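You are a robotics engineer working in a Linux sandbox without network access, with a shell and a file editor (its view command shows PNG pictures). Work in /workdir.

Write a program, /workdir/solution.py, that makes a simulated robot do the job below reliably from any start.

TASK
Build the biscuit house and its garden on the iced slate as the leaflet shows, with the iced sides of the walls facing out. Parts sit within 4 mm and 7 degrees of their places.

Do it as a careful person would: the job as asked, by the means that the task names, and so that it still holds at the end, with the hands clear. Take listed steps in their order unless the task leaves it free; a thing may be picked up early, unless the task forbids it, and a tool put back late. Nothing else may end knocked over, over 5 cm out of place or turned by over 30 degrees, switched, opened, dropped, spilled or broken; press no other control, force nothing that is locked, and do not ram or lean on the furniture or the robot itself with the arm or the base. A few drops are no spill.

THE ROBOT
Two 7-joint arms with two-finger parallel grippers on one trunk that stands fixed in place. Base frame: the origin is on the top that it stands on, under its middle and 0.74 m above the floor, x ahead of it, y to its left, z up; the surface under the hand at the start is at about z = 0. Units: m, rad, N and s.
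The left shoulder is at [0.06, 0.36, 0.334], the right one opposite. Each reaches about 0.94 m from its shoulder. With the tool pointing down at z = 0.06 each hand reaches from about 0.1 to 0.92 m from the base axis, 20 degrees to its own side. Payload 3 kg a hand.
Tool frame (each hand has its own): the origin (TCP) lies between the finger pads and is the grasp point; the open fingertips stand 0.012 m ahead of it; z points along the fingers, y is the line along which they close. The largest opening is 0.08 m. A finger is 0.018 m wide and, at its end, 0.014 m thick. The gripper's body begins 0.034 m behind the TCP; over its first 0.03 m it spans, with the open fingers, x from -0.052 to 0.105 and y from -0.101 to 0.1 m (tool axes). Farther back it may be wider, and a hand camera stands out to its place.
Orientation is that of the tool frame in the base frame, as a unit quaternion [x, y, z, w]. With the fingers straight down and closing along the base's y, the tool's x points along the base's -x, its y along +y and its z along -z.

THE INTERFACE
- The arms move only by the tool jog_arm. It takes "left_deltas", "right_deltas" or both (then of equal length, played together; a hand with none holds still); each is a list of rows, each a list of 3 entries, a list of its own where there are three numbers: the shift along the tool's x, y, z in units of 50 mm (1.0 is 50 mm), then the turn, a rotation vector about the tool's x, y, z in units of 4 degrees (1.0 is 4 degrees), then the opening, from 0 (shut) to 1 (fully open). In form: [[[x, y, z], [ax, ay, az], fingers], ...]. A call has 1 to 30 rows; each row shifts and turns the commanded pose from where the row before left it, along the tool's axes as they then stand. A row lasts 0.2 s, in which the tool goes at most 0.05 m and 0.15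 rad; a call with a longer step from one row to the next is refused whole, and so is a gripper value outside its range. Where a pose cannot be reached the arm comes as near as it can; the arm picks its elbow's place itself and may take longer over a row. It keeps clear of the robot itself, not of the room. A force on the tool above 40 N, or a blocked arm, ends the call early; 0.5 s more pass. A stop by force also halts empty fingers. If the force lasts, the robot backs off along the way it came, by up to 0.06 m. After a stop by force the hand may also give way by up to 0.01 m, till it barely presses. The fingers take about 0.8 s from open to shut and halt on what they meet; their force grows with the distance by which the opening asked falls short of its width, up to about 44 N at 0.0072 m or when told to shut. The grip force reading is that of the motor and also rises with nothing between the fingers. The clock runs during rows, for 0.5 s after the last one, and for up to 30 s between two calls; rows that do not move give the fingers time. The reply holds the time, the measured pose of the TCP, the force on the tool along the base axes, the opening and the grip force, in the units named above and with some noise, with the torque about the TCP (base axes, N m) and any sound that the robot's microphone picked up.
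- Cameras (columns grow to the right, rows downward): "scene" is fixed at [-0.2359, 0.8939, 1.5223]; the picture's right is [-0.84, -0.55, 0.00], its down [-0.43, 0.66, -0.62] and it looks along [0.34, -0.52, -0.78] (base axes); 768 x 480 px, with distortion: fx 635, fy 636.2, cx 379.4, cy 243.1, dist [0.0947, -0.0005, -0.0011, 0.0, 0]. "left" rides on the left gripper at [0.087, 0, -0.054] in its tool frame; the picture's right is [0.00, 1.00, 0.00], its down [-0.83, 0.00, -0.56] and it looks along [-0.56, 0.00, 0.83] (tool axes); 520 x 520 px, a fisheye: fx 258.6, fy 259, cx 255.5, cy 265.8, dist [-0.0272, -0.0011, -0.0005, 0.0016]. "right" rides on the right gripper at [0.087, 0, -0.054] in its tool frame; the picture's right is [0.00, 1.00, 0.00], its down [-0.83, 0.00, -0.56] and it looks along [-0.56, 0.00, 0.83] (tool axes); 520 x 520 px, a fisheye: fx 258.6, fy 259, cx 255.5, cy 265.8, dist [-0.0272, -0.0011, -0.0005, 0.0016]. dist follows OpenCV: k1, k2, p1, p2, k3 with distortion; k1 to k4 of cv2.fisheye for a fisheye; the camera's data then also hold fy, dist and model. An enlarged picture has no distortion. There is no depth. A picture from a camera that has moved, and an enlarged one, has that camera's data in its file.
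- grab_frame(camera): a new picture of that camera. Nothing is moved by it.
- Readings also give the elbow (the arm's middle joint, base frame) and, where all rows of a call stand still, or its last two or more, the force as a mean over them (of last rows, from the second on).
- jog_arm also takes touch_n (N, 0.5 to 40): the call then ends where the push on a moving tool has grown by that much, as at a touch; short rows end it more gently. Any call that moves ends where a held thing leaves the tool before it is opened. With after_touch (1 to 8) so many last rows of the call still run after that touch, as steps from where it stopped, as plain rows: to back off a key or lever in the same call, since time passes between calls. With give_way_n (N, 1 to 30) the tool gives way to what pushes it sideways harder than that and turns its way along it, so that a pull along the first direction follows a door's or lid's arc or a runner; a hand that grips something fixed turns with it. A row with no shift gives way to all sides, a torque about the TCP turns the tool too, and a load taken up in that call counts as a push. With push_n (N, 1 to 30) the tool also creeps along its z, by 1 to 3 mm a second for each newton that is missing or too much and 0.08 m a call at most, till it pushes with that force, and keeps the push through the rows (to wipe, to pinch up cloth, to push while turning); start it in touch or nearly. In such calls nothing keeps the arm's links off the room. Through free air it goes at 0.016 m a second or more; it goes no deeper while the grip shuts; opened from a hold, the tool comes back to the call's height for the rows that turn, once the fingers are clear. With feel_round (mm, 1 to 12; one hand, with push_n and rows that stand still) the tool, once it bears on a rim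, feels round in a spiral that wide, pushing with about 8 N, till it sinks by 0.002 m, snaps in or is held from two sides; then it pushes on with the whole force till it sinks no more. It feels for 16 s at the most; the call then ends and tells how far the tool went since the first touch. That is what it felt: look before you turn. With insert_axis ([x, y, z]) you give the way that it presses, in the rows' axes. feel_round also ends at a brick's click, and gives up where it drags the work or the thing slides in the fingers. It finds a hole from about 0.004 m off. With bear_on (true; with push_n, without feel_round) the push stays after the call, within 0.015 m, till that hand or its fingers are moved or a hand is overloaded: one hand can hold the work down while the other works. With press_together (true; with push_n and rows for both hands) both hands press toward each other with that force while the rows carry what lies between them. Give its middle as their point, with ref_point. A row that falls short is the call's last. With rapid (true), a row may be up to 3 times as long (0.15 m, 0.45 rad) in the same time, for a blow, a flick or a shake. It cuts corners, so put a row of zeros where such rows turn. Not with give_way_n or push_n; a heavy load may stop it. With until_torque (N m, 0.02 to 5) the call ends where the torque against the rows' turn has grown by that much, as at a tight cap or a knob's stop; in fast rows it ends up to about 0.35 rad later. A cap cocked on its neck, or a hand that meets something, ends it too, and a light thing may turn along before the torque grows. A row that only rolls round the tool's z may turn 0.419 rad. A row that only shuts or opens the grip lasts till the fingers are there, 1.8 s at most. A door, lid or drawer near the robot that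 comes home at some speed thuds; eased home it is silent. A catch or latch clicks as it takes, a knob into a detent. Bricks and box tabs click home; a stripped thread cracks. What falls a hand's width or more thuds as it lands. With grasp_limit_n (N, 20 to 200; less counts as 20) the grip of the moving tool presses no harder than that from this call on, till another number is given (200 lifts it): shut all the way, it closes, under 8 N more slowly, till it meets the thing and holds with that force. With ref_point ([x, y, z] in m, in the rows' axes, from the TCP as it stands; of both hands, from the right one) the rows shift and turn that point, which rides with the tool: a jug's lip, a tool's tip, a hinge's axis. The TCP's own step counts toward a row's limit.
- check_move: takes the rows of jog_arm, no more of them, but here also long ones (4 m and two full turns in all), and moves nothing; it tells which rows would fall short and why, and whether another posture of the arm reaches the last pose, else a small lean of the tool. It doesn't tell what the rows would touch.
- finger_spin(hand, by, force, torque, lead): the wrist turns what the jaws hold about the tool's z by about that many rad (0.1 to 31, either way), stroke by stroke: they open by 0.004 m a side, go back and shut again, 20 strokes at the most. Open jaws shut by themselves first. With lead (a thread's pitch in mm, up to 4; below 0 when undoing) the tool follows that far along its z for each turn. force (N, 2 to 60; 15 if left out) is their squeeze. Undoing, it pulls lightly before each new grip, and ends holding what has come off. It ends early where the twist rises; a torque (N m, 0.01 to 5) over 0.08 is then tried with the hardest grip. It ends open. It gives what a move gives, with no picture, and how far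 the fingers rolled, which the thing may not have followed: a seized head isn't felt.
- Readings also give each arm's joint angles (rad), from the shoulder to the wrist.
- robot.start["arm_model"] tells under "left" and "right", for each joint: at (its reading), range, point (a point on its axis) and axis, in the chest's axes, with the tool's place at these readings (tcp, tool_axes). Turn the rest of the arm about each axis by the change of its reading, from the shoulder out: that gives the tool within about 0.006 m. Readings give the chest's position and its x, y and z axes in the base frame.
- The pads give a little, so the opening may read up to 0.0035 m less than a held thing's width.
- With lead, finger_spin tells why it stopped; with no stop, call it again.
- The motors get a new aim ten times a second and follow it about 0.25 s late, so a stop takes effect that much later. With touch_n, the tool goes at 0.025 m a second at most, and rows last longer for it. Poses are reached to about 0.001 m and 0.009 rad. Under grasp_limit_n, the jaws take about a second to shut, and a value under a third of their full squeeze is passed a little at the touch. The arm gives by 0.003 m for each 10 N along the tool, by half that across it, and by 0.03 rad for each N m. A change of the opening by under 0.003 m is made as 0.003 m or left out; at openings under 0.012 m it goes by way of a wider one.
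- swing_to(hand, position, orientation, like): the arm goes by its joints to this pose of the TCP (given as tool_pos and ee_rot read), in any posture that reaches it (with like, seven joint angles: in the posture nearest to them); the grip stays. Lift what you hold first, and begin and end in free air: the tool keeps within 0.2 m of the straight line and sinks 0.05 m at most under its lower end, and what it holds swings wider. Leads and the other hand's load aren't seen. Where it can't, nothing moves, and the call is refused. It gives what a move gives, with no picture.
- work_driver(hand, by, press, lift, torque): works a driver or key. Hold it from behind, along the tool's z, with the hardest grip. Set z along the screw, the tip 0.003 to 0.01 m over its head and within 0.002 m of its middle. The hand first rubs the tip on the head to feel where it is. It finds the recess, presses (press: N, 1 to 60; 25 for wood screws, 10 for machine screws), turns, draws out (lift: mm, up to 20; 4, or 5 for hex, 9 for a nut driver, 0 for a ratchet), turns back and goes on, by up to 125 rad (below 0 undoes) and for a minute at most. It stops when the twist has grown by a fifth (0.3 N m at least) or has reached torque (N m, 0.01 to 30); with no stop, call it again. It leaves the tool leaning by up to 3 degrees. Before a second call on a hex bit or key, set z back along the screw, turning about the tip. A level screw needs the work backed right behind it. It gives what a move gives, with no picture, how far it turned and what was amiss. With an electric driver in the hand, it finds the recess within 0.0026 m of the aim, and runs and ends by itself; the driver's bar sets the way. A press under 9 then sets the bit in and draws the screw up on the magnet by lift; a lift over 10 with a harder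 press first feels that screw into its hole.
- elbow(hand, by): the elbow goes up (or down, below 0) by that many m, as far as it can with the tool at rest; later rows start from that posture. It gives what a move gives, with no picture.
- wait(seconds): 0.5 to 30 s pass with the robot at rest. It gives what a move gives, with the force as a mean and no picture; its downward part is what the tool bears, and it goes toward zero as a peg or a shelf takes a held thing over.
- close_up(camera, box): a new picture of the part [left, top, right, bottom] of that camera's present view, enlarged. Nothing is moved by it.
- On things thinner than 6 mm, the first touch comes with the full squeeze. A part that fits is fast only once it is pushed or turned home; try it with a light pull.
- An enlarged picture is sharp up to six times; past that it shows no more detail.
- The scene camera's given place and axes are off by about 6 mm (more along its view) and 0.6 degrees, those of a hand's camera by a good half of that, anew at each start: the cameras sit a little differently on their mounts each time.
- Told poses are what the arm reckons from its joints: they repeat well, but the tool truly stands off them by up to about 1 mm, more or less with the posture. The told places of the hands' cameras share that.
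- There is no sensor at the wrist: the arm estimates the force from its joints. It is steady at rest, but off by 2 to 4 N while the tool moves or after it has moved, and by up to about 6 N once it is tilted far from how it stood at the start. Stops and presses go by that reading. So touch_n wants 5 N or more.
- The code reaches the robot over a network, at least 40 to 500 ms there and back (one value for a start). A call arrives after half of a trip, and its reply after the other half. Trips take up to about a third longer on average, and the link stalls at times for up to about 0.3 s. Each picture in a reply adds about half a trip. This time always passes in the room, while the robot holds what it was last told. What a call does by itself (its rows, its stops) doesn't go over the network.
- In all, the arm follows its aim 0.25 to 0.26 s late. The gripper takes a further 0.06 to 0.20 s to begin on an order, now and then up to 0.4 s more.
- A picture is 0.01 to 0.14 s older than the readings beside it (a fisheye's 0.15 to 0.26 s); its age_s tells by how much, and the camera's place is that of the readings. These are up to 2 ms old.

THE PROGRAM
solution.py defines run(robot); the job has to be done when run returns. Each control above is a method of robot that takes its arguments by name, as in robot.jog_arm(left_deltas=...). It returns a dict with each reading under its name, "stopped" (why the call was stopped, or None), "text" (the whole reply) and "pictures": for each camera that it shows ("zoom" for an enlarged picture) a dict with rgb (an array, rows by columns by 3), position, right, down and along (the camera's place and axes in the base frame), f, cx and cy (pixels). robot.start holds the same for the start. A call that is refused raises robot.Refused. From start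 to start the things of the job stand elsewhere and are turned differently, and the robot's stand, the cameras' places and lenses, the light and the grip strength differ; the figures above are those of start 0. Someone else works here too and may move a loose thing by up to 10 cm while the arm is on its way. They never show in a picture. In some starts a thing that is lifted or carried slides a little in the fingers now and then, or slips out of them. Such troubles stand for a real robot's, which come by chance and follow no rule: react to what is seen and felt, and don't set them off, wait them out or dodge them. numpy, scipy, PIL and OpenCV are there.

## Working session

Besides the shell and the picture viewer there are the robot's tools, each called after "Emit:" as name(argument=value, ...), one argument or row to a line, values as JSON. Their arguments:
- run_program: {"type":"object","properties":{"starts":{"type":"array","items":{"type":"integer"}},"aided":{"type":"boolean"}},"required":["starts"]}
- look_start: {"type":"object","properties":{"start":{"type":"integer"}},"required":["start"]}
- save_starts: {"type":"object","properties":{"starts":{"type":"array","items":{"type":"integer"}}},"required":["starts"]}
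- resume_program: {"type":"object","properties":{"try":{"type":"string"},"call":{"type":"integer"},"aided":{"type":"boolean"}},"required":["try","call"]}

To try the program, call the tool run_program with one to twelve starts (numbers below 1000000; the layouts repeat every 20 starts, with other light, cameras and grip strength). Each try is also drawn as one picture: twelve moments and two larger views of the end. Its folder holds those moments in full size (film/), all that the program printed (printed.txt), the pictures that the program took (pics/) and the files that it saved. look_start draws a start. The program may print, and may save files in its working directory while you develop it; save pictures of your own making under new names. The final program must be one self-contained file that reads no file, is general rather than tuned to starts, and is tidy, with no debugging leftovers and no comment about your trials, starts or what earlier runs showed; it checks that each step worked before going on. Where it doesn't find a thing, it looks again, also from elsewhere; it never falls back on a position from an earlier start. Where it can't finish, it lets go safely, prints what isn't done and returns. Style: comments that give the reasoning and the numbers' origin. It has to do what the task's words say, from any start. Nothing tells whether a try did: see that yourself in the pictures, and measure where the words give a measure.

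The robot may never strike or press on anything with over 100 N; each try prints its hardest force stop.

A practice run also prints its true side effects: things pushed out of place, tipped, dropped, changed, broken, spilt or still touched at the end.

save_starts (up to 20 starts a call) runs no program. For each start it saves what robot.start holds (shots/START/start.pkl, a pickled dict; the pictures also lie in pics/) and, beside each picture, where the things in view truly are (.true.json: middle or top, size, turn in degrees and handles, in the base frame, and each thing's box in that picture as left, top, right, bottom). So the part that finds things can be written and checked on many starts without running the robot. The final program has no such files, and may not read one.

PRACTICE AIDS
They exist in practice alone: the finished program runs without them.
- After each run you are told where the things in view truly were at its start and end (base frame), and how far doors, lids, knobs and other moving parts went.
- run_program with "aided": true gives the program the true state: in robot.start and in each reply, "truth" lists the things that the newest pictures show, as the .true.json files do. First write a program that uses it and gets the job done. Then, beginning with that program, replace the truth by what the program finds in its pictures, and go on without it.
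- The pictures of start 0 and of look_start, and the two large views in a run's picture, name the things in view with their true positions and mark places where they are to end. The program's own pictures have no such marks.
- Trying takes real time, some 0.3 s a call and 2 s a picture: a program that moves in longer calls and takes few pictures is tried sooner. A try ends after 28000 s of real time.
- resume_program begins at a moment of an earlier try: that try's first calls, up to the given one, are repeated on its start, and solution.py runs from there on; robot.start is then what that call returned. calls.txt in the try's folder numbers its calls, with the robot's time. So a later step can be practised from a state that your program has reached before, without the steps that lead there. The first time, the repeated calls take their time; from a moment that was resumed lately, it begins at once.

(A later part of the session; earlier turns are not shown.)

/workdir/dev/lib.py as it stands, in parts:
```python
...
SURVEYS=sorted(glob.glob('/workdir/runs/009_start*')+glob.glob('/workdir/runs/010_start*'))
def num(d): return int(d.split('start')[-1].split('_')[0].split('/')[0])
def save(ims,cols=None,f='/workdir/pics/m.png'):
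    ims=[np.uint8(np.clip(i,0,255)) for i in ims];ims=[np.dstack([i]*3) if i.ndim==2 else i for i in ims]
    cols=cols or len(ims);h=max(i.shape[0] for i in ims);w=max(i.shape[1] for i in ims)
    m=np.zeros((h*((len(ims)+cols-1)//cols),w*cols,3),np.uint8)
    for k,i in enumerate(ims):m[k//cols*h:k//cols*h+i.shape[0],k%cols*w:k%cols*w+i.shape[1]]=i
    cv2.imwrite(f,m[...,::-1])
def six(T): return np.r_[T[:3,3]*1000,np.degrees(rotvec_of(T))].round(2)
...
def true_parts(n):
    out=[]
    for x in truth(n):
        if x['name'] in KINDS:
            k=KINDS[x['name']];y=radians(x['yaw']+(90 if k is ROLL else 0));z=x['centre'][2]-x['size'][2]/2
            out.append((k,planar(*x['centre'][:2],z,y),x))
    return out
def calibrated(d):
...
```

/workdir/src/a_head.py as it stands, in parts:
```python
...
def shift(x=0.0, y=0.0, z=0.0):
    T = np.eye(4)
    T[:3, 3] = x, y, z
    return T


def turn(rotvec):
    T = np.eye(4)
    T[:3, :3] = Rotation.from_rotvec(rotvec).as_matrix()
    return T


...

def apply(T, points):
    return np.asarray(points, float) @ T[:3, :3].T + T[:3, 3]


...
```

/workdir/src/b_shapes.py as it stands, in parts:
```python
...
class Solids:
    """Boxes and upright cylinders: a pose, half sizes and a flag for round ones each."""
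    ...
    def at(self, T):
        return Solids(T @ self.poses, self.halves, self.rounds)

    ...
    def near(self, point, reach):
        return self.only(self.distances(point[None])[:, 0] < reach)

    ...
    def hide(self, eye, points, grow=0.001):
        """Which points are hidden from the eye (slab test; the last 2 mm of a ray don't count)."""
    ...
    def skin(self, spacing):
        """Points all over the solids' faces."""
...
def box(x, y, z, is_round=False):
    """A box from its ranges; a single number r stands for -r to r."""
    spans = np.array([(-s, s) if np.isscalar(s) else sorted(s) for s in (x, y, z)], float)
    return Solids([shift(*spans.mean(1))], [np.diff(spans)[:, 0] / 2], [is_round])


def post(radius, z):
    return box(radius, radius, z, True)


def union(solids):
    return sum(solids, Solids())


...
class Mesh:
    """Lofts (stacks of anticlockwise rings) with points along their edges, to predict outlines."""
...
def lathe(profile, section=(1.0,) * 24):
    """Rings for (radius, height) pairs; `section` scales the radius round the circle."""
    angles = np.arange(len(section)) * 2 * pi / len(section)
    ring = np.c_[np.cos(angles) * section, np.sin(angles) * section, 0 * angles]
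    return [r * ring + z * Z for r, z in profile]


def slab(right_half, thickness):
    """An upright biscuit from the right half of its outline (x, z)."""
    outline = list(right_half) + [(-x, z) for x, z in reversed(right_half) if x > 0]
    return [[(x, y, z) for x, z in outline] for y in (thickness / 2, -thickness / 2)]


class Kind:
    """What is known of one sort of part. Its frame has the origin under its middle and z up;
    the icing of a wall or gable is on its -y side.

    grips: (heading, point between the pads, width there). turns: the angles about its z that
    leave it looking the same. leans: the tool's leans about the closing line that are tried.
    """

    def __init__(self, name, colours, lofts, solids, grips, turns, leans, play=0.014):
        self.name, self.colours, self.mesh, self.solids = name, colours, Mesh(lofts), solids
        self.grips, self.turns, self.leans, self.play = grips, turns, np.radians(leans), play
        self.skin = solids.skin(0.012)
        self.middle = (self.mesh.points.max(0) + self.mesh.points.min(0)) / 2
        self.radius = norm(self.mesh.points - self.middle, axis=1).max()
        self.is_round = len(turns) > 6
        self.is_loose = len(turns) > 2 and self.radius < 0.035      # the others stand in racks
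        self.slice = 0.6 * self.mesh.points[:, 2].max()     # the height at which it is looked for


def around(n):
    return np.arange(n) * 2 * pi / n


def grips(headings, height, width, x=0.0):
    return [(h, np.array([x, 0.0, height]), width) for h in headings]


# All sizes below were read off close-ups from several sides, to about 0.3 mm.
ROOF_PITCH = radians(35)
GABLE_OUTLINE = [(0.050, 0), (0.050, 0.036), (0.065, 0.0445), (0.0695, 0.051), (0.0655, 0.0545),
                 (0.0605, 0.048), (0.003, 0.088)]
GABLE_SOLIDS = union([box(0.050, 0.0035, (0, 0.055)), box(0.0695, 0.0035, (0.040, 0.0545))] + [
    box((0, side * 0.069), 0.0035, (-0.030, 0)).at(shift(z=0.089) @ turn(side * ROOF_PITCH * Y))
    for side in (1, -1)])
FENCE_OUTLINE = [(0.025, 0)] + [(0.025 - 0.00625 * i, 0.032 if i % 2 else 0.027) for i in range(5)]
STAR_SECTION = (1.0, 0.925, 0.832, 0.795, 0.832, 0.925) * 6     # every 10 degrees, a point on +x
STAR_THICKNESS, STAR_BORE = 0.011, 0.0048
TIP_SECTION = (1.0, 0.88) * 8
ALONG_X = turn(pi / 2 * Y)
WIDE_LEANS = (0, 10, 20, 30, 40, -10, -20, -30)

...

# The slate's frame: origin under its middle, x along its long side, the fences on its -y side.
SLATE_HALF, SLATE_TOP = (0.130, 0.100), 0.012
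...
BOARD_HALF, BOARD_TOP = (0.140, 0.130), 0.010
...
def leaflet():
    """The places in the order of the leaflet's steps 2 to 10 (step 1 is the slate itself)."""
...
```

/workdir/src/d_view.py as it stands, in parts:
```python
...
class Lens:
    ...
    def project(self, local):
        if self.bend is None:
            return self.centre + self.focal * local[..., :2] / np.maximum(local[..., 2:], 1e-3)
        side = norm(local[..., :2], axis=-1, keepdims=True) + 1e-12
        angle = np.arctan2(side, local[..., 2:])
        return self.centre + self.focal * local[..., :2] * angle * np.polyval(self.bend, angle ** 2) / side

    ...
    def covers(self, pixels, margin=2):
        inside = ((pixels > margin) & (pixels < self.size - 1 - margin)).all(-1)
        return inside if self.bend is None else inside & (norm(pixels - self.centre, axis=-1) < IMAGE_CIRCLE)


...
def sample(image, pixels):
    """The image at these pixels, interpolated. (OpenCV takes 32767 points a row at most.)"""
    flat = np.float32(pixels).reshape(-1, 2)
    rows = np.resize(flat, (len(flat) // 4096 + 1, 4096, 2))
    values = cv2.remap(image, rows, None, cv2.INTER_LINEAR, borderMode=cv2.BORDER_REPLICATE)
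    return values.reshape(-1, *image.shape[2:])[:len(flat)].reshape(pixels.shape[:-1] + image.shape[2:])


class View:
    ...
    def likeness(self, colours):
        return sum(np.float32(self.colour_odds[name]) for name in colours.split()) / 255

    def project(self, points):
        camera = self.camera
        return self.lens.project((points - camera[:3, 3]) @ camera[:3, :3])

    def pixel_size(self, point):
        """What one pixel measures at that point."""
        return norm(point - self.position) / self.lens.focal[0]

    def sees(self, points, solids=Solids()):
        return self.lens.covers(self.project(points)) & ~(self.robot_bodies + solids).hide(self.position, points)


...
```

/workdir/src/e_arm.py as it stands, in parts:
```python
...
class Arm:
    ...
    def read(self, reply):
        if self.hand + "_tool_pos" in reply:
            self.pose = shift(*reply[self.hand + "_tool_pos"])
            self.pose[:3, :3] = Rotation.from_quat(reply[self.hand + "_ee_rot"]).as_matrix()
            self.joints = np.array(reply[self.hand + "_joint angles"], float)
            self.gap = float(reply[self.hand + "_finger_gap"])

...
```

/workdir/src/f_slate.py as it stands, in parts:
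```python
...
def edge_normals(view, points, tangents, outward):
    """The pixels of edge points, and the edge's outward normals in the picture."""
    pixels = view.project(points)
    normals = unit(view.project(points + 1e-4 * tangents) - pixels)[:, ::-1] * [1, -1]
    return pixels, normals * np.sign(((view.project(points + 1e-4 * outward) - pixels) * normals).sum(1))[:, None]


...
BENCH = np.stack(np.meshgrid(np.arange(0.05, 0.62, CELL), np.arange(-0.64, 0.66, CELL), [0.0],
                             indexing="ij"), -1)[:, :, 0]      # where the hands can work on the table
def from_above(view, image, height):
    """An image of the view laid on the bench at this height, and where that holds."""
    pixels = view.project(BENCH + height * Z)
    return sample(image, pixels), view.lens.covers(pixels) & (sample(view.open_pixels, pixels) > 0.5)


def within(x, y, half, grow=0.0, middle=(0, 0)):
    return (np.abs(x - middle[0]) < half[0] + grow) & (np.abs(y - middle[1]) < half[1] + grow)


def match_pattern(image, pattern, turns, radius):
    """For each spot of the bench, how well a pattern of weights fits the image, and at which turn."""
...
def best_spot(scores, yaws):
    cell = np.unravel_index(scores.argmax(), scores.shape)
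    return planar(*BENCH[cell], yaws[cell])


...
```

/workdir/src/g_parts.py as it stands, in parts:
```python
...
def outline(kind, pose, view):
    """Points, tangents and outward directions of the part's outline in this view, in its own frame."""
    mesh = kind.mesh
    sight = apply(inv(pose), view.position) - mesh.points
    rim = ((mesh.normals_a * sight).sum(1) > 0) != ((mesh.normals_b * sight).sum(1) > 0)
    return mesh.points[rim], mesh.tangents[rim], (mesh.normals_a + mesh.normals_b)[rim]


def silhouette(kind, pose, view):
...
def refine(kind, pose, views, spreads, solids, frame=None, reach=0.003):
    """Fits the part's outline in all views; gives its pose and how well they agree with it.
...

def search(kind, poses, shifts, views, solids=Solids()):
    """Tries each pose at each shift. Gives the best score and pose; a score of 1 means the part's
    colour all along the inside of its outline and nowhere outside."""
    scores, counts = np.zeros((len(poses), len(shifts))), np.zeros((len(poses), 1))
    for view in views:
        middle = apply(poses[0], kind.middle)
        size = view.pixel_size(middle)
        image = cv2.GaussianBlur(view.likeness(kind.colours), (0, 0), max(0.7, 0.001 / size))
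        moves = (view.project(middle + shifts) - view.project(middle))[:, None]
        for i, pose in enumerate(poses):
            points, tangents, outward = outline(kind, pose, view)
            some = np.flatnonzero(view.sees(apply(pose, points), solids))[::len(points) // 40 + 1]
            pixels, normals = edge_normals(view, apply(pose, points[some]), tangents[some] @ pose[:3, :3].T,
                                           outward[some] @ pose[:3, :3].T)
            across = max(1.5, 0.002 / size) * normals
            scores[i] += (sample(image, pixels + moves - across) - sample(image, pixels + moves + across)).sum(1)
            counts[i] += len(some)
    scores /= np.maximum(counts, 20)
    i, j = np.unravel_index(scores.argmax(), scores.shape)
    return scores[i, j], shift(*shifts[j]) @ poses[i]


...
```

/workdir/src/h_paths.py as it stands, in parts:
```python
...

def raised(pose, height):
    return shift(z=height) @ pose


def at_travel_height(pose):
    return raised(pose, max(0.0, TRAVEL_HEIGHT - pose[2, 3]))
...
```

View /workdir/pics/m.png

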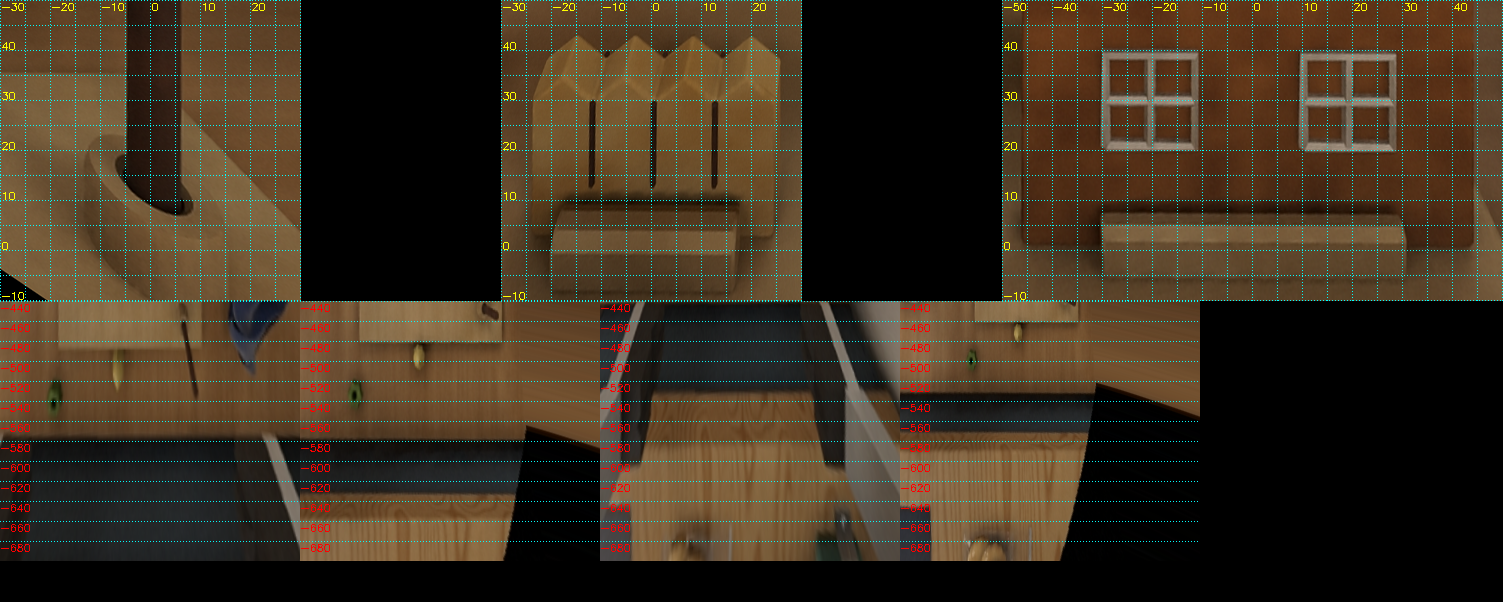

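```bash
cd /workdir && python3 - <<'EOF'
p='/workdir/src/b_shapes.py';s=open(p).read()
a=s.index('class Kind:');b=s.index("# The slate's frame")
s=s[:a]+'''class Kind:
    """What is known of one sort of part. Its frame has the origin under its middle and z up;
    the icing of a wall or gable is on its -y side.

    grips: (heading, point between the pads, width there). turns: the angles about its z that
    leave it looking the same. leans: those of the tool, in degrees, that suit it. rack: what holds
    it on its board, at the height `rest`; a part without one may lie about anywhere.
    """

    def __init__(self, name, colours, lofts, solids, grips, turns, leans, rack=None, rest=0.010):
        self.name, self.colours, self.mesh, self.solids = name, colours, Mesh(lofts), solids
        self.grips, self.turns, self.leans = grips, turns, np.radians(leans)
        self.is_loose, self.is_round = rack is None, len(turns) > 6
        self.rack, self.rest = rack or Solids(), rest
        self.skin = solids.skin(0.012)
        self.middle = (self.mesh.points.max(0) + self.mesh.points.min(0)) / 2
        self.radius = norm(self.mesh.points - self.middle, axis=1).max()
        # It is looked for near its top, where neighbours hide least of it.
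        self.slice = 0.008 if self.is_loose else 0.8 * self.mesh.points[:, 2].max()


def around(n):
    return np.arange(n) * 2 * pi / n


def grips(headings, height, width, x=0.0):
    return [(h, np.array([x, 0.0, height]), width) for h in headings]


def rails(half_length):
    return box(half_length, 0.009, (0, 0.008))


# All sizes below were read off close-ups from several sides, to about 0.3 mm.
ROOF_PITCH = radians(35)
GABLE_OUTLINE = [(0.050, 0), (0.050, 0.036), (0.065, 0.0445), (0.0695, 0.051), (0.0655, 0.0545),
                 (0.0605, 0.048), (0.003, 0.088)]
GABLE_SOLIDS = union([box(0.050, 0.0035, (0, 0.055)), box(0.0695, 0.0035, (0.040, 0.0545))] + [
    box((0, side * 0.069), 0.0035, (-0.030, 0)).at(shift(z=0.089) @ turn(side * ROOF_PITCH * Y))
    for side in (1, -1)])
FENCE_OUTLINE = [(0.025, 0)] + [(0.025 - 0.00625 * i, 0.032 if i % 2 else 0.027) for i in range(5)]
STAR_SECTION = (1.0, 0.925, 0.832, 0.795, 0.832, 0.925) * 6     # every 10 degrees, a point on +x
STAR_THICKNESS = 0.011
TIP_SECTION = (1.0, 0.88) * 8
ALONG_X = turn(pi / 2 * Y)
WIDE_LEANS = range(-30, 50, 10)


def gable(name):
    return Kind(name, "biscuit", [slab(GABLE_OUTLINE, 0.007)], GABLE_SOLIDS,
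                grips(around(2), 0.078, 0.007), [0.0], (0, 15, -15), rails(0.03))


def star(name, radius):
    # It is taken across two valleys, where flat pads centre it.
    return Kind(name, "green", [lathe([(radius, 0), (radius, STAR_THICKNESS)], STAR_SECTION)],
                post(0.92 * radius, (0, STAR_THICKNESS)),
                grips(around(6), 0.0105, 1.73 * radius), around(6), WIDE_LEANS)


DOOR_GABLE, WINDOW_GABLE = gable("door gable"), gable("round window gable")
WALL = Kind("wall", "biscuit", [slab([(0.046, 0), (0.046, 0.052)], 0.007)], box(0.046, 0.0035, (0, 0.052)),
            grips(around(2), 0.046, 0.007), [0.0], (0, 10, 20), rails(0.03))
ROOF = Kind("roof", "chocolate",
            [[[(0.035, -0.066, z), (0.035, 0.066, z), (-0.035, 0.066, z), (-0.035, -0.066, z)]
              for z in (0, 0.006)]],
            box(0.035, 0.066, (0, 0.006)) + post(0.009, (0.006, 0.026)),
            grips(around(8), 0.017, 0.018), around(2), (0,), Solids(), rest=0.018)
ROLL = Kind("wafer roll", "wafer",
            [[apply(shift(z=0.007) @ ALONG_X, r) for r in lathe([(0.007, -0.06), (0.007, 0.06)])]],
            post(0.007, (-0.06, 0.06)).at(shift(z=0.007) @ ALONG_X),
            [g for x in (0, -0.015, 0.015) for g in grips(around(2), 0.0105, 0.014, x)], around(2), WIDE_LEANS,
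            union(box(0.004, 0.013, (-0.007, 0.005)).at(shift(x)) for x in (-0.04, 0.04)), rest=0.017)
STICK = Kind("chocolate stick", "chocolate", [lathe([(0.004, 0), (0.004, 0.071), (0.003, 0.072)])],
             post(0.004, (0, 0.072)), grips(around(12), 0.058, 0.008), around(12), (0,), post(0.011, (0, 0.015)))
STARS = [star("large star", 0.0285), star("medium star", 0.0235), star("small star", 0.0185),
         star("tiny star", 0.0135)]
TIP = Kind("meringue tip", "meringue",
           [lathe([(0.0103, 0), (0.0103, 0.016)], TIP_SECTION), lathe([(0.0095, 0.0161), (0.001, 0.033)])],
           post(0.010, (0, 0.020)) + post(0.006, (0.020, 0.033)),
           grips(around(16), 0.0105, 0.020), around(16), WIDE_LEANS)
SNOWMAN = Kind("snowman", "sugar red chocolate",
               [lathe([(0.0135, 0), (0.0135, 0.018), (0.011, 0.023), (0.010, 0.026), (0.010, 0.0365),
                       (0.0078, 0.040), (0.007, 0.0401), (0.006, 0.048)])],
               post(0.0135, (0, 0.024)) + post(0.010, (0.024, 0.040)) + post(0.007, (0.040, 0.048)),
               grips(around(12), 0.035, 0.020), around(12), WIDE_LEANS)
# A fence is taken by its ends: across its faces the palm would reach over the roof.
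FENCE = Kind("fence", "wafer", [slab(FENCE_OUTLINE, 0.006)], box(0.025, 0.003, (0, 0.032)),
             grips((pi / 2, -pi / 2), 0.021, 0.050), around(2), WIDE_LEANS, rails(0.018))

'''+s[b:]
open(p,'w').write(s)

p='/workdir/src/g_parts.py';s=open(p).read()
a=s.index('def search(');
s=s[:a]+'''def search(kind, poses, shifts, views, solids):
    """Tries each pose at each shift. Gives the best score and pose; a score of 1 means the part's
    colour all along the inside of its outline and nowhere outside."""
    scores, counts = np.zeros((len(poses), len(shifts))), np.zeros((len(poses), 1))
    for view in views:
        middle = apply(poses[0], kind.middle)
        size = view.pixel_size(middle)
        image = cv2.GaussianBlur(view.likeness(kind.colours), (0, 0), max(0.7, 0.001 / size))
        moves = (view.project(middle + shifts) - view.project(middle))[:, None]
        for i, pose in enumerate(poses):
            edge = outline(kind, pose, view)
            points, tangents, outward = (a[::len(a) // 50 + 1] @ pose[:3, :3].T for a in edge)
            pixels, normals = edge_normals(view, points + pose[:3, 3], tangents, outward)
            seen = view.is_open(pixels) & ~solids.hide(view.position, points + pose[:3, 3])
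            pixels, across = pixels[seen] + moves, max(1.5, 0.002 / size) * normals[seen]
            scores[i] += (sample(image, pixels - across) - sample(image, pixels + across)).sum(1)
            counts[i] += seen.sum()
    scores /= np.maximum(counts, 20)
    i, j = np.unravel_index(scores.argmax(), scores.shape)
    return scores[i, j], shift(*shifts[j]) @ poses[i]


def lattice(*axes):
    return np.stack(np.meshgrid(*axes), -1).reshape(-1, 3)


def steps(half, step):
    return np.arange(-half, half + step / 2, step)


def quality(kind, pose, agreed, views, solids):
    """0.4 to 0.7 for a part where it is, under 0.3 for any other fit."""
    return agreed * search(kind, [pose], np.zeros((1, 3)), views, solids)[0]


# ---------------------------------------------------------------- finding things on the bench

def evidence(views, colours, height, known=()):
    """How well all views agree that these colours lie at this height over each spot of the bench.
    A view counts by the number of its pixels there, and not where it shows a known part."""
    total = weights = 0.0
    for view in views:
        unexplained = 1 - sum((silhouette(part.kind, part.pose, view) for part in known), np.uint8(0)).clip(0, 1)
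        image = np.dstack(np.broadcast_arrays(view.likeness(colours), np.float32(unexplained)))
        values, seen = from_above(view, image, height)
        weight = seen * values[..., 1] * (view.lens.focal[0] / ((BENCH - view.position) ** 2).sum(2)) ** 2
        total, weights = total + weight * np.log(0.15 + 0.85 * values[..., 0]), weights + weight
    return np.where(weights > 1, (np.exp(total / np.maximum(weights, 1)) - 0.15) / 0.85, 0)


def likely_spots(kind, image, count):
    """The poses at which the part's footprint fits that evidence best."""
    def pattern(x, y):
        distance = kind.solids.distance(np.dstack([x, y, 0 * x + kind.slice]))
        inside, ring = distance < 0.0005, (distance > 0.004) & (distance < 0.010)
        return inside / inside.sum() - ring / ring.sum()

    turns = [0.0] if len(kind.turns) > 2 else np.radians(np.arange(0, 180, 4))
    scores, yaws = match_pattern(image, pattern, turns, kind.radius + 0.012)
    spots = []
    while len(spots) < count and scores.max() > 0.1:
        spots.append(best_spot(scores, yaws))
        scores[kind.solids.at(spots[-1]).distance(BENCH + kind.slice * Z) < 0.012] = 0
    return spots


def stances(kind, spot):
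    """The ways the part may rest at a spot, as lists of poses: upright first; then, for a loose
    part, lying on its side or (a star) leaning on a board's edge."""
    if not kind.is_loose:
        return [[spot @ turn(yaw * Z) for yaw in np.radians([0] if kind.is_round else [-6, -3, 0, 3, 6])]]
    if kind.is_round:
        lying = shift(z=kind.mesh.points[:, 0].max()) @ ALONG_X @ shift(*-kind.middle)
        return [[spot], [spot @ turn(yaw * Z) @ lying for yaw in around(12)]]
    upright = [turn(yaw * Z) for yaw in np.radians([0, 15, 30, 45])]
    leaning = [turn(a * Z) @ shift(z=0.005) @ turn(0.35 * Y) @ turn(-a * Z) for a in around(6)]
    return [[spot @ T for T in upright], [spot @ lean @ T for lean in leaning for T in upright]]


def examine(kind, spot, views, solids):
    """The best fit of this kind of part near a spot on the table, as (quality, pose)."""
    middle = apply(spot, (kind.rest + kind.slice) * Z)
    views = sorted((v for v in views if v.sees(middle[None])[0]), key=lambda v: v.pixel_size(middle))[:5]
    solids = solids.near(middle, 0.15)
    shifts = lattice(steps(0.009, 0.003), steps(0.009, 0.003), [0, -BOARD_TOP] if kind.is_loose else [0])
    best = 0.0, spot
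    for rank, poses in enumerate(stances(kind, raised(spot, kind.rest)) if views else []):
        score, pose = search(kind, poses, shifts, views, solids + kind.rack.at(poses[0]))
        for _ in range(0 if kind.is_loose else 2):      # a long part's spot may be far off along it
            score, pose = search(kind, stances(kind, pose)[0], shifts, views, solids + kind.rack.at(pose))
        if score > max(0.12, 0.8 * best[0]):
            tilt = 0.2 if rank else 0.02
            pose, agreed = refine(kind, pose, views, [0.005, 0.005, 0.005 if rank else 0.001, tilt, tilt, 0.1],
                                  solids + kind.rack.at(pose), reach=0.004)
            rating = quality(kind, pose, agreed, views, solids + kind.rack.at(pose)) * (0.9 if rank else 1)
            best = max(best, (rating, pose), key=lambda fit: fit[0])
    return best


class Part:
    def __init__(self, kind, pose):
        self.kind, self.pose = kind, pose

    @property
    def middle(self):
        return apply(self.pose, self.kind.middle)

    @property
    def solids(self):
        return self.kind.solids.at(self.pose)


def find_parts(kinds, views, known, least):
    """Finds as many of these parts as it can with at least this quality; a kind may come twice.
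    The best fits choose first, so that no wall is taken for a piece of a gable, nor a small star
    for a large one. What is `known` hides things and is not found again."""
    fits, maps, taken = [], {}, union(part.solids for part in known)
    for kind in dict.fromkeys(kinds):
        key = kind.colours, kind.rest + kind.slice - (0.005 if kind.is_loose else 0)
        if key not in maps:
            maps[key] = evidence(views, *key, [part for part in known if part.kind.colours == kind.colours])
        count = sum(k.colours == kind.colours for k in kinds) + (1 if kind in STARS else 2)
        fits += [(*examine(kind, spot, views, taken), kind) for spot in likely_spots(kind, maps[key], count)]
    found, missing = [], list(kinds)
    for rating, pose, kind in sorted(fits, key=lambda fit: -fit[0]):
        part = Part(kind, pose)
        is_new = taken.distance(part.middle) > 0.003 and kind in missing
        note("fit", kind.name, round(rating, 2), pose[:3, 3].round(4), is_new and rating > least)
        if rating > least and is_new:
            found.append(part)
            missing.remove(kind)
            taken += part.solids
    return found


def find_boards(views):
    """The two boards that the parts come on, by their paler wood."""
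    def pattern(x, y):
        inside = within(x, y, BOARD_HALF) & ~within(x, y, BOARD_HALF, -0.015)
        band = within(x, y, BOARD_HALF, 0.015) & ~within(x, y, BOARD_HALF)
        return inside / inside.sum() - band / band.sum()

    paler = evidence(views, "board", BOARD_TOP) - evidence(views, "table", BOARD_TOP)
    scores, yaws = match_pattern(paler, pattern, np.radians(np.arange(0, 180, 1.5)), 0.215)
    return [best_spot(np.where(side * BENCH[..., 1] > 0, scores, -1), yaws) for side in (1, -1)]


def find_right_edge(views):
    """The y at which the table's wood ends on the right; the counter rises there."""
    wood = evidence(views, "table board wafer biscuit", 0.0)[(0.2 < BENCH[:, 0, 0]) & (BENCH[:, 0, 0] < 0.5)]
    is_wood = np.median(wood, 0) > 0.3
    return BENCH[0, np.flatnonzero(np.convolve(is_wood, np.ones(10), "valid") == 10)[0], 1]
'''
open(p,'w').write(s)
p='/workdir/src/d_view.py';s=open(p).read()
s=s.replace('''    def pixel_size(''','''    def is_open(self, pixels):
        return self.lens.covers(pixels) & (sample(self.open_pixels, pixels) > 0.5)

    def pixel_size(''');open(p,'w').write(s)
p='/workdir/src/f_slate.py';s=open(p).read()
s=s.replace("view.lens.covers(pixels) & (sample(view.open_pixels, pixels) > 0.5)","view.is_open(pixels)");open(p,'w').write(s)
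p='/workdir/src/h_paths.py';s=open(p).read()
r='''def raised(pose, height):
    return shift(z=height) @ pose


'''
s=s.replace(r,'');open(p,'w').write(s)
p='/workdir/src/a_head.py';s=open(p).read()
s=s.replace("def apply(",r+"def apply(");open(p,'w').write(s)
EOF
cd dev && cat > t15.py <<'EOF'
from lib import *
import lib
ALL=[p.kind for s in leaflet() for p in s];ALL=[DOOR_GABLE if k is WINDOW_GABLE else k for k in ALL]
for d in [SURVEYS[int(i)] for i in sys.argv[1]]:
    vs,eyes,slate=calibrated(d);P=true_parts(num(d));t0=time.time();L=[]
    def note(*w):L.append(w)
    lib.note=note;vs=[v for v in vs if v.tag[:3]!='cal']
    F=find_parts(ALL,vs,[],.33);n1=len(F);miss=list(ALL)
    for f in F:miss.remove(f.kind)
    if miss:F+=find_parts(miss,vs,F,.22)
    print(d[-11:],n1,len(F),round(time.time()-t0,1),'missing',[k.name for k in set(ALL) if ALL.count(k)>[f.kind for f in F].count(k)])
    o=[]
    for f in F:
        k,T=f.kind,f.pose
        c=[(norm(apply(T,k.middle)-x['centre']-(-.01*Z if k is ROOF else 0)),x) for k2,T2,x in P if k2.name[-5:]==k.name[-5:] and (k2 is k or 'gable' in k.name)]
        e=min(c,key=lambda c:c[0]) if c else (np.nan,{'tilt':-1})
        q=[l[2] for l in L if l[1]==k.name and (l[3]==T[:3,3].round(4)).all()][0]
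        o.append('%s %.2f %.1f t%d/%d'%(k.name[:6],q,e[0]*1000,np.degrees(np.arccos(T[2,2])),e[1]['tilt']))
    print('  ','; '.join(o))
    print('   rejected:','; '.join('%s %.2f (%.2f,%.2f)'%(l[1][:6],l[2],*l[3][:2]) for l in L if not l[4] and l[2]>.2))
    dg=[T for k,T,x in P if k is DOOR_GABLE][0];st=[T for k,T,x in P if k is STICK][0];t0=time.time()
    B=find_boards(vs);print('   boards',six(inv(dg@turn(pi/2*Z))@B[0])[[0,1,5]],six(inv(st@turn(pi/2*Z))@B[1])[[0,1,5]],'edge',find_right_edge(vs).round(3),round(time.time()-t0,1))
EOF
(python3 t15.py 0123 > o1 &  python3 t15.py 4567 > o2; wait); cat o1 o2
```

```text
/009_start0 15 15 29.3 missing ['chocolate stick']
   large  0.68 1.6 t0/0; wall 0.67 1.0 t0/0; medium 0.64 1.4 t1/0; door g 0.64 0.9 t0/0; door g 0.63 1.1 t0/0; small  0.63 1.3 t0/0; wall 0.60 1.1 t0/0; wafer  0.56 1.0 t0/11; fence 0.51 1.3 t0/0; fence 0.51 1.4 t0/0; mering 0.51 nan t0/-1; roof 0.51 0.5 t0/0; snowma 0.49 0.9 t0/0; roof 0.49 0.6 t0/0; tiny s 0.46 1.1 t0/0
   rejected: snowma 0.33 (0.06,0.44); fence 0.27 (0.26,0.26); fence 0.25 (0.26,0.30); wall 0.24 (0.40,0.32)
   boards [-36. -51.   0.] [-101.   96.    0.] edge -0.577 1.4
009_start11 15 15 22.6 missing ['chocolate stick']
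   large  0.67 1.8 t0/0; wall 0.66 1.2 t0/0; door g 0.64 1.1 t0/0; wall 0.61 1.0 t0/0; door g 0.61 1.0 t0/0; small  0.59 1.5 t0/0; medium 0.57 0.8 t0/0; tiny s 0.54 1.1 t0/0; roof 0.54 0.9 t0/0; wafer  0.54 1.4 t0/11; fence 0.51 0.9 t0/0; fence 0.50 0.9 t0/0; snowma 0.46 nan t1/-1; roof 0.46 1.1 t0/0; mering 0.42 1.2 t95/89
   rejected: snowma 0.33 (0.07,0.44); fence 0.25 (0.26,0.30); fence 0.23 (0.26,0.26); wall 0.21 (0.40,0.32)
   boards [-36. -51.   0.] [-101.   96.    0.] edge -0.577 1.1
010_start13 16 16 23.8 missing []
   wall 0.71 0.6 t0/0; door g 0.65 0.8 t0/0; medium 0.63 1.1 t0/0; door g 0.62 0.5 t0/0; large  0.61 0.5 t23/24; chocol 0.61 0.7 t0/0; small  0.61 1.8 t1/0; wall 0.58 0.6 t0/0; tiny s 0.58 nan t1/-1; wafer  0.53 0.8 t0/11; fence 0.53 0.9 t0/0; roof 0.51 0.5 t0/0; roof 0.51 0.9 t0/0; mering 0.49 0.7 t0/0; fence 0.45 0.8 t0/0; snowma 0.43 5.9 t1/0
   rejected: door g 0.60 (0.40,0.40); snowma 0.30 (0.07,0.44); fence 0.30 (0.26,0.36)
   boards [-36. -52.   0.] [-101.   95.    0.] edge -0.64 1.4
010_start19 15 15 30.5 missing ['chocolate stick']
   wall 0.71 0.5 t0/0; door g 0.66 0.8 t0/0; door g 0.65 0.9 t0/0; large  0.61 0.6 t12/12; medium 0.58 1.6 t1/0; small  0.57 1.4 t0/0; fence 0.55 1.2 t0/0; wall 0.55 0.6 t0/0; wafer  0.54 1.2 t0/11; fence 0.53 1.1 t0/0; roof 0.51 0.4 t0/0; roof 0.51 0.7 t0/0; tiny s 0.50 0.8 t0/0; snowma 0.44 6.3 t1/0; mering 0.41 nan t0/-1
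   rejected: door g 0.66 (0.46,0.39); door g 0.29 (0.39,0.38); fence 0.27 (0.26,0.35); snowma 0.24 (0.06,0.44); wall 0.21 (0.40,0.41); fence 0.21 (0.26,0.39)
   boards [-35.1  -51.62   1.  ] [ -99.05   93.94 -180.  ] edge -0.64 1.7
010_start34 11 13 36.9 missing ['chocolate stick', 'fence', 'roof']
   wall 0.65 0.8 t0/0; door g 0.61 0.9 t0/0; large  0.60 1.7 t0/0; door g 0.59 0.7 t0/0; small  0.54 1.7 t0/0; wall 0.54 0.7 t0/0; medium 0.49 1.6 t0/0; tiny s 0.44 1.1 t0/0; snowma 0.41 7.0 t0/0; mering 0.40 nan t1/-1; roof 0.40 0.3 t0/0; fence 0.32 0.8 t1/0; wafer  0.28 0.9 t0/11
   rejected: door g 0.60 (0.46,0.40); fence 0.32 (0.32,0.36); wafer  0.28 (0.26,0.40); wall 0.23 (0.40,0.40)
   boards [-36. -52.   0.] [-101.   95.    0.] edge -0.64 1.5
010_start57 16 16 22.9 missing []
   door g 0.65 2.0 t0/0; large  0.62 2.1 t0/0; wafer  0.60 1.2 t0/11; chocol 0.60 1.6 t0/0; door g 0.60 0.8 t0/0; medium 0.57 2.1 t0/0; small  0.56 1.2 t0/0; wall 0.54 0.9 t0/0; roof 0.51 0.4 t0/0; fence 0.51 1.2 t0/0; fence 0.51 1.3 t0/0; wall 0.49 1.3 t0/0; roof 0.46 0.5 t0/0; mering 0.42 nan t0/-1; tiny s 0.41 1.3 t0/0; snowma 0.37 1.1 t1/0
   rejected: door g 0.32 (0.34,0.31); wall 0.21 (0.34,0.30)
   boards [-34. -51.   0.] [-99.  96.   0.] edge -0.58 1.6
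010_start62 15 15 28.8 missing ['chocolate stick']
   wall 0.67 1.5 t0/0; large  0.66 2.4 t0/0; door g 0.65 1.3 t0/0; door g 0.61 1.5 t0/0; medium 0.60 2.5 t0/0; wall 0.59 1.6 t0/0; wafer  0.55 1.4 t0/11; tiny s 0.54 2.2 t0/0; small  0.53 2.4 t0/0; fence 0.51 1.8 t0/0; fence 0.50 1.8 t0/0; snowma 0.50 nan t1/-1; roof 0.46 1.6 t0/0; roof 0.44 1.5 t0/0; mering 0.36 1.8 t1/0
   rejected: snowma 0.29 (0.07,0.44); fence 0.22 (0.26,0.28)
   boards [-36. -51.   0.] [-98.  96.   0.] edge -0.577 1.4
010_start83 16 16 25.8 missing []
   chocol 0.66 0.8 t0/0; wall 0.65 0.7 t0/0; medium 0.64 1.7 t0/0; large  0.64 1.5 t0/0; small  0.63 1.5 t0/0; door g 0.58 0.5 t0/0; door g 0.54 0.9 t0/0; wall 0.52 1.3 t0/0; tiny s 0.51 0.9 t0/0; mering 0.50 nan t0/-1; roof 0.49 0.4 t0/0; wafer  0.46 0.4 t0/11; fence 0.45 0.7 t0/0; fence 0.42 1.1 t0/0; snowma 0.42 0.5 t0/0; roof 0.40 1.1 t0/0
   rejected: door g 0.45 (0.39,0.40); fence 0.24 (0.26,0.36); wall 0.23 (0.39,0.39)
   boards [-35.2  -52.26 179.  ] [-101.   95.    0.] edge -0.64 1.6
```

```bash
cd /workdir/dev && cat > t17.py <<'EOF'
from lib import *
ims=[]
for i in(0,4):
    vs,eyes,slate=calibrated(SURVEYS[i]);vs=[v for v in vs if v.tag[:3]!='cal']
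    for k in(STICK,ROOF,FENCE):
        e=evidence(vs,k.colours,k.rest+k.slice);im=np.dstack([e*255]*3).astype(np.uint8)
        for n,s in enumerate(likely_spots(k,e,6)):cv2.putText(im,str(n),(int((s[1,3]+.64)/CELL),int((s[0,3]-.05)/CELL)),0,.35,(255,0,0),1)
        ims.append(im)
save([ims[i] for i in(0,1,2,3,4,5)],3)
EOF
python3 t17.py
```

```text
(no output)
```

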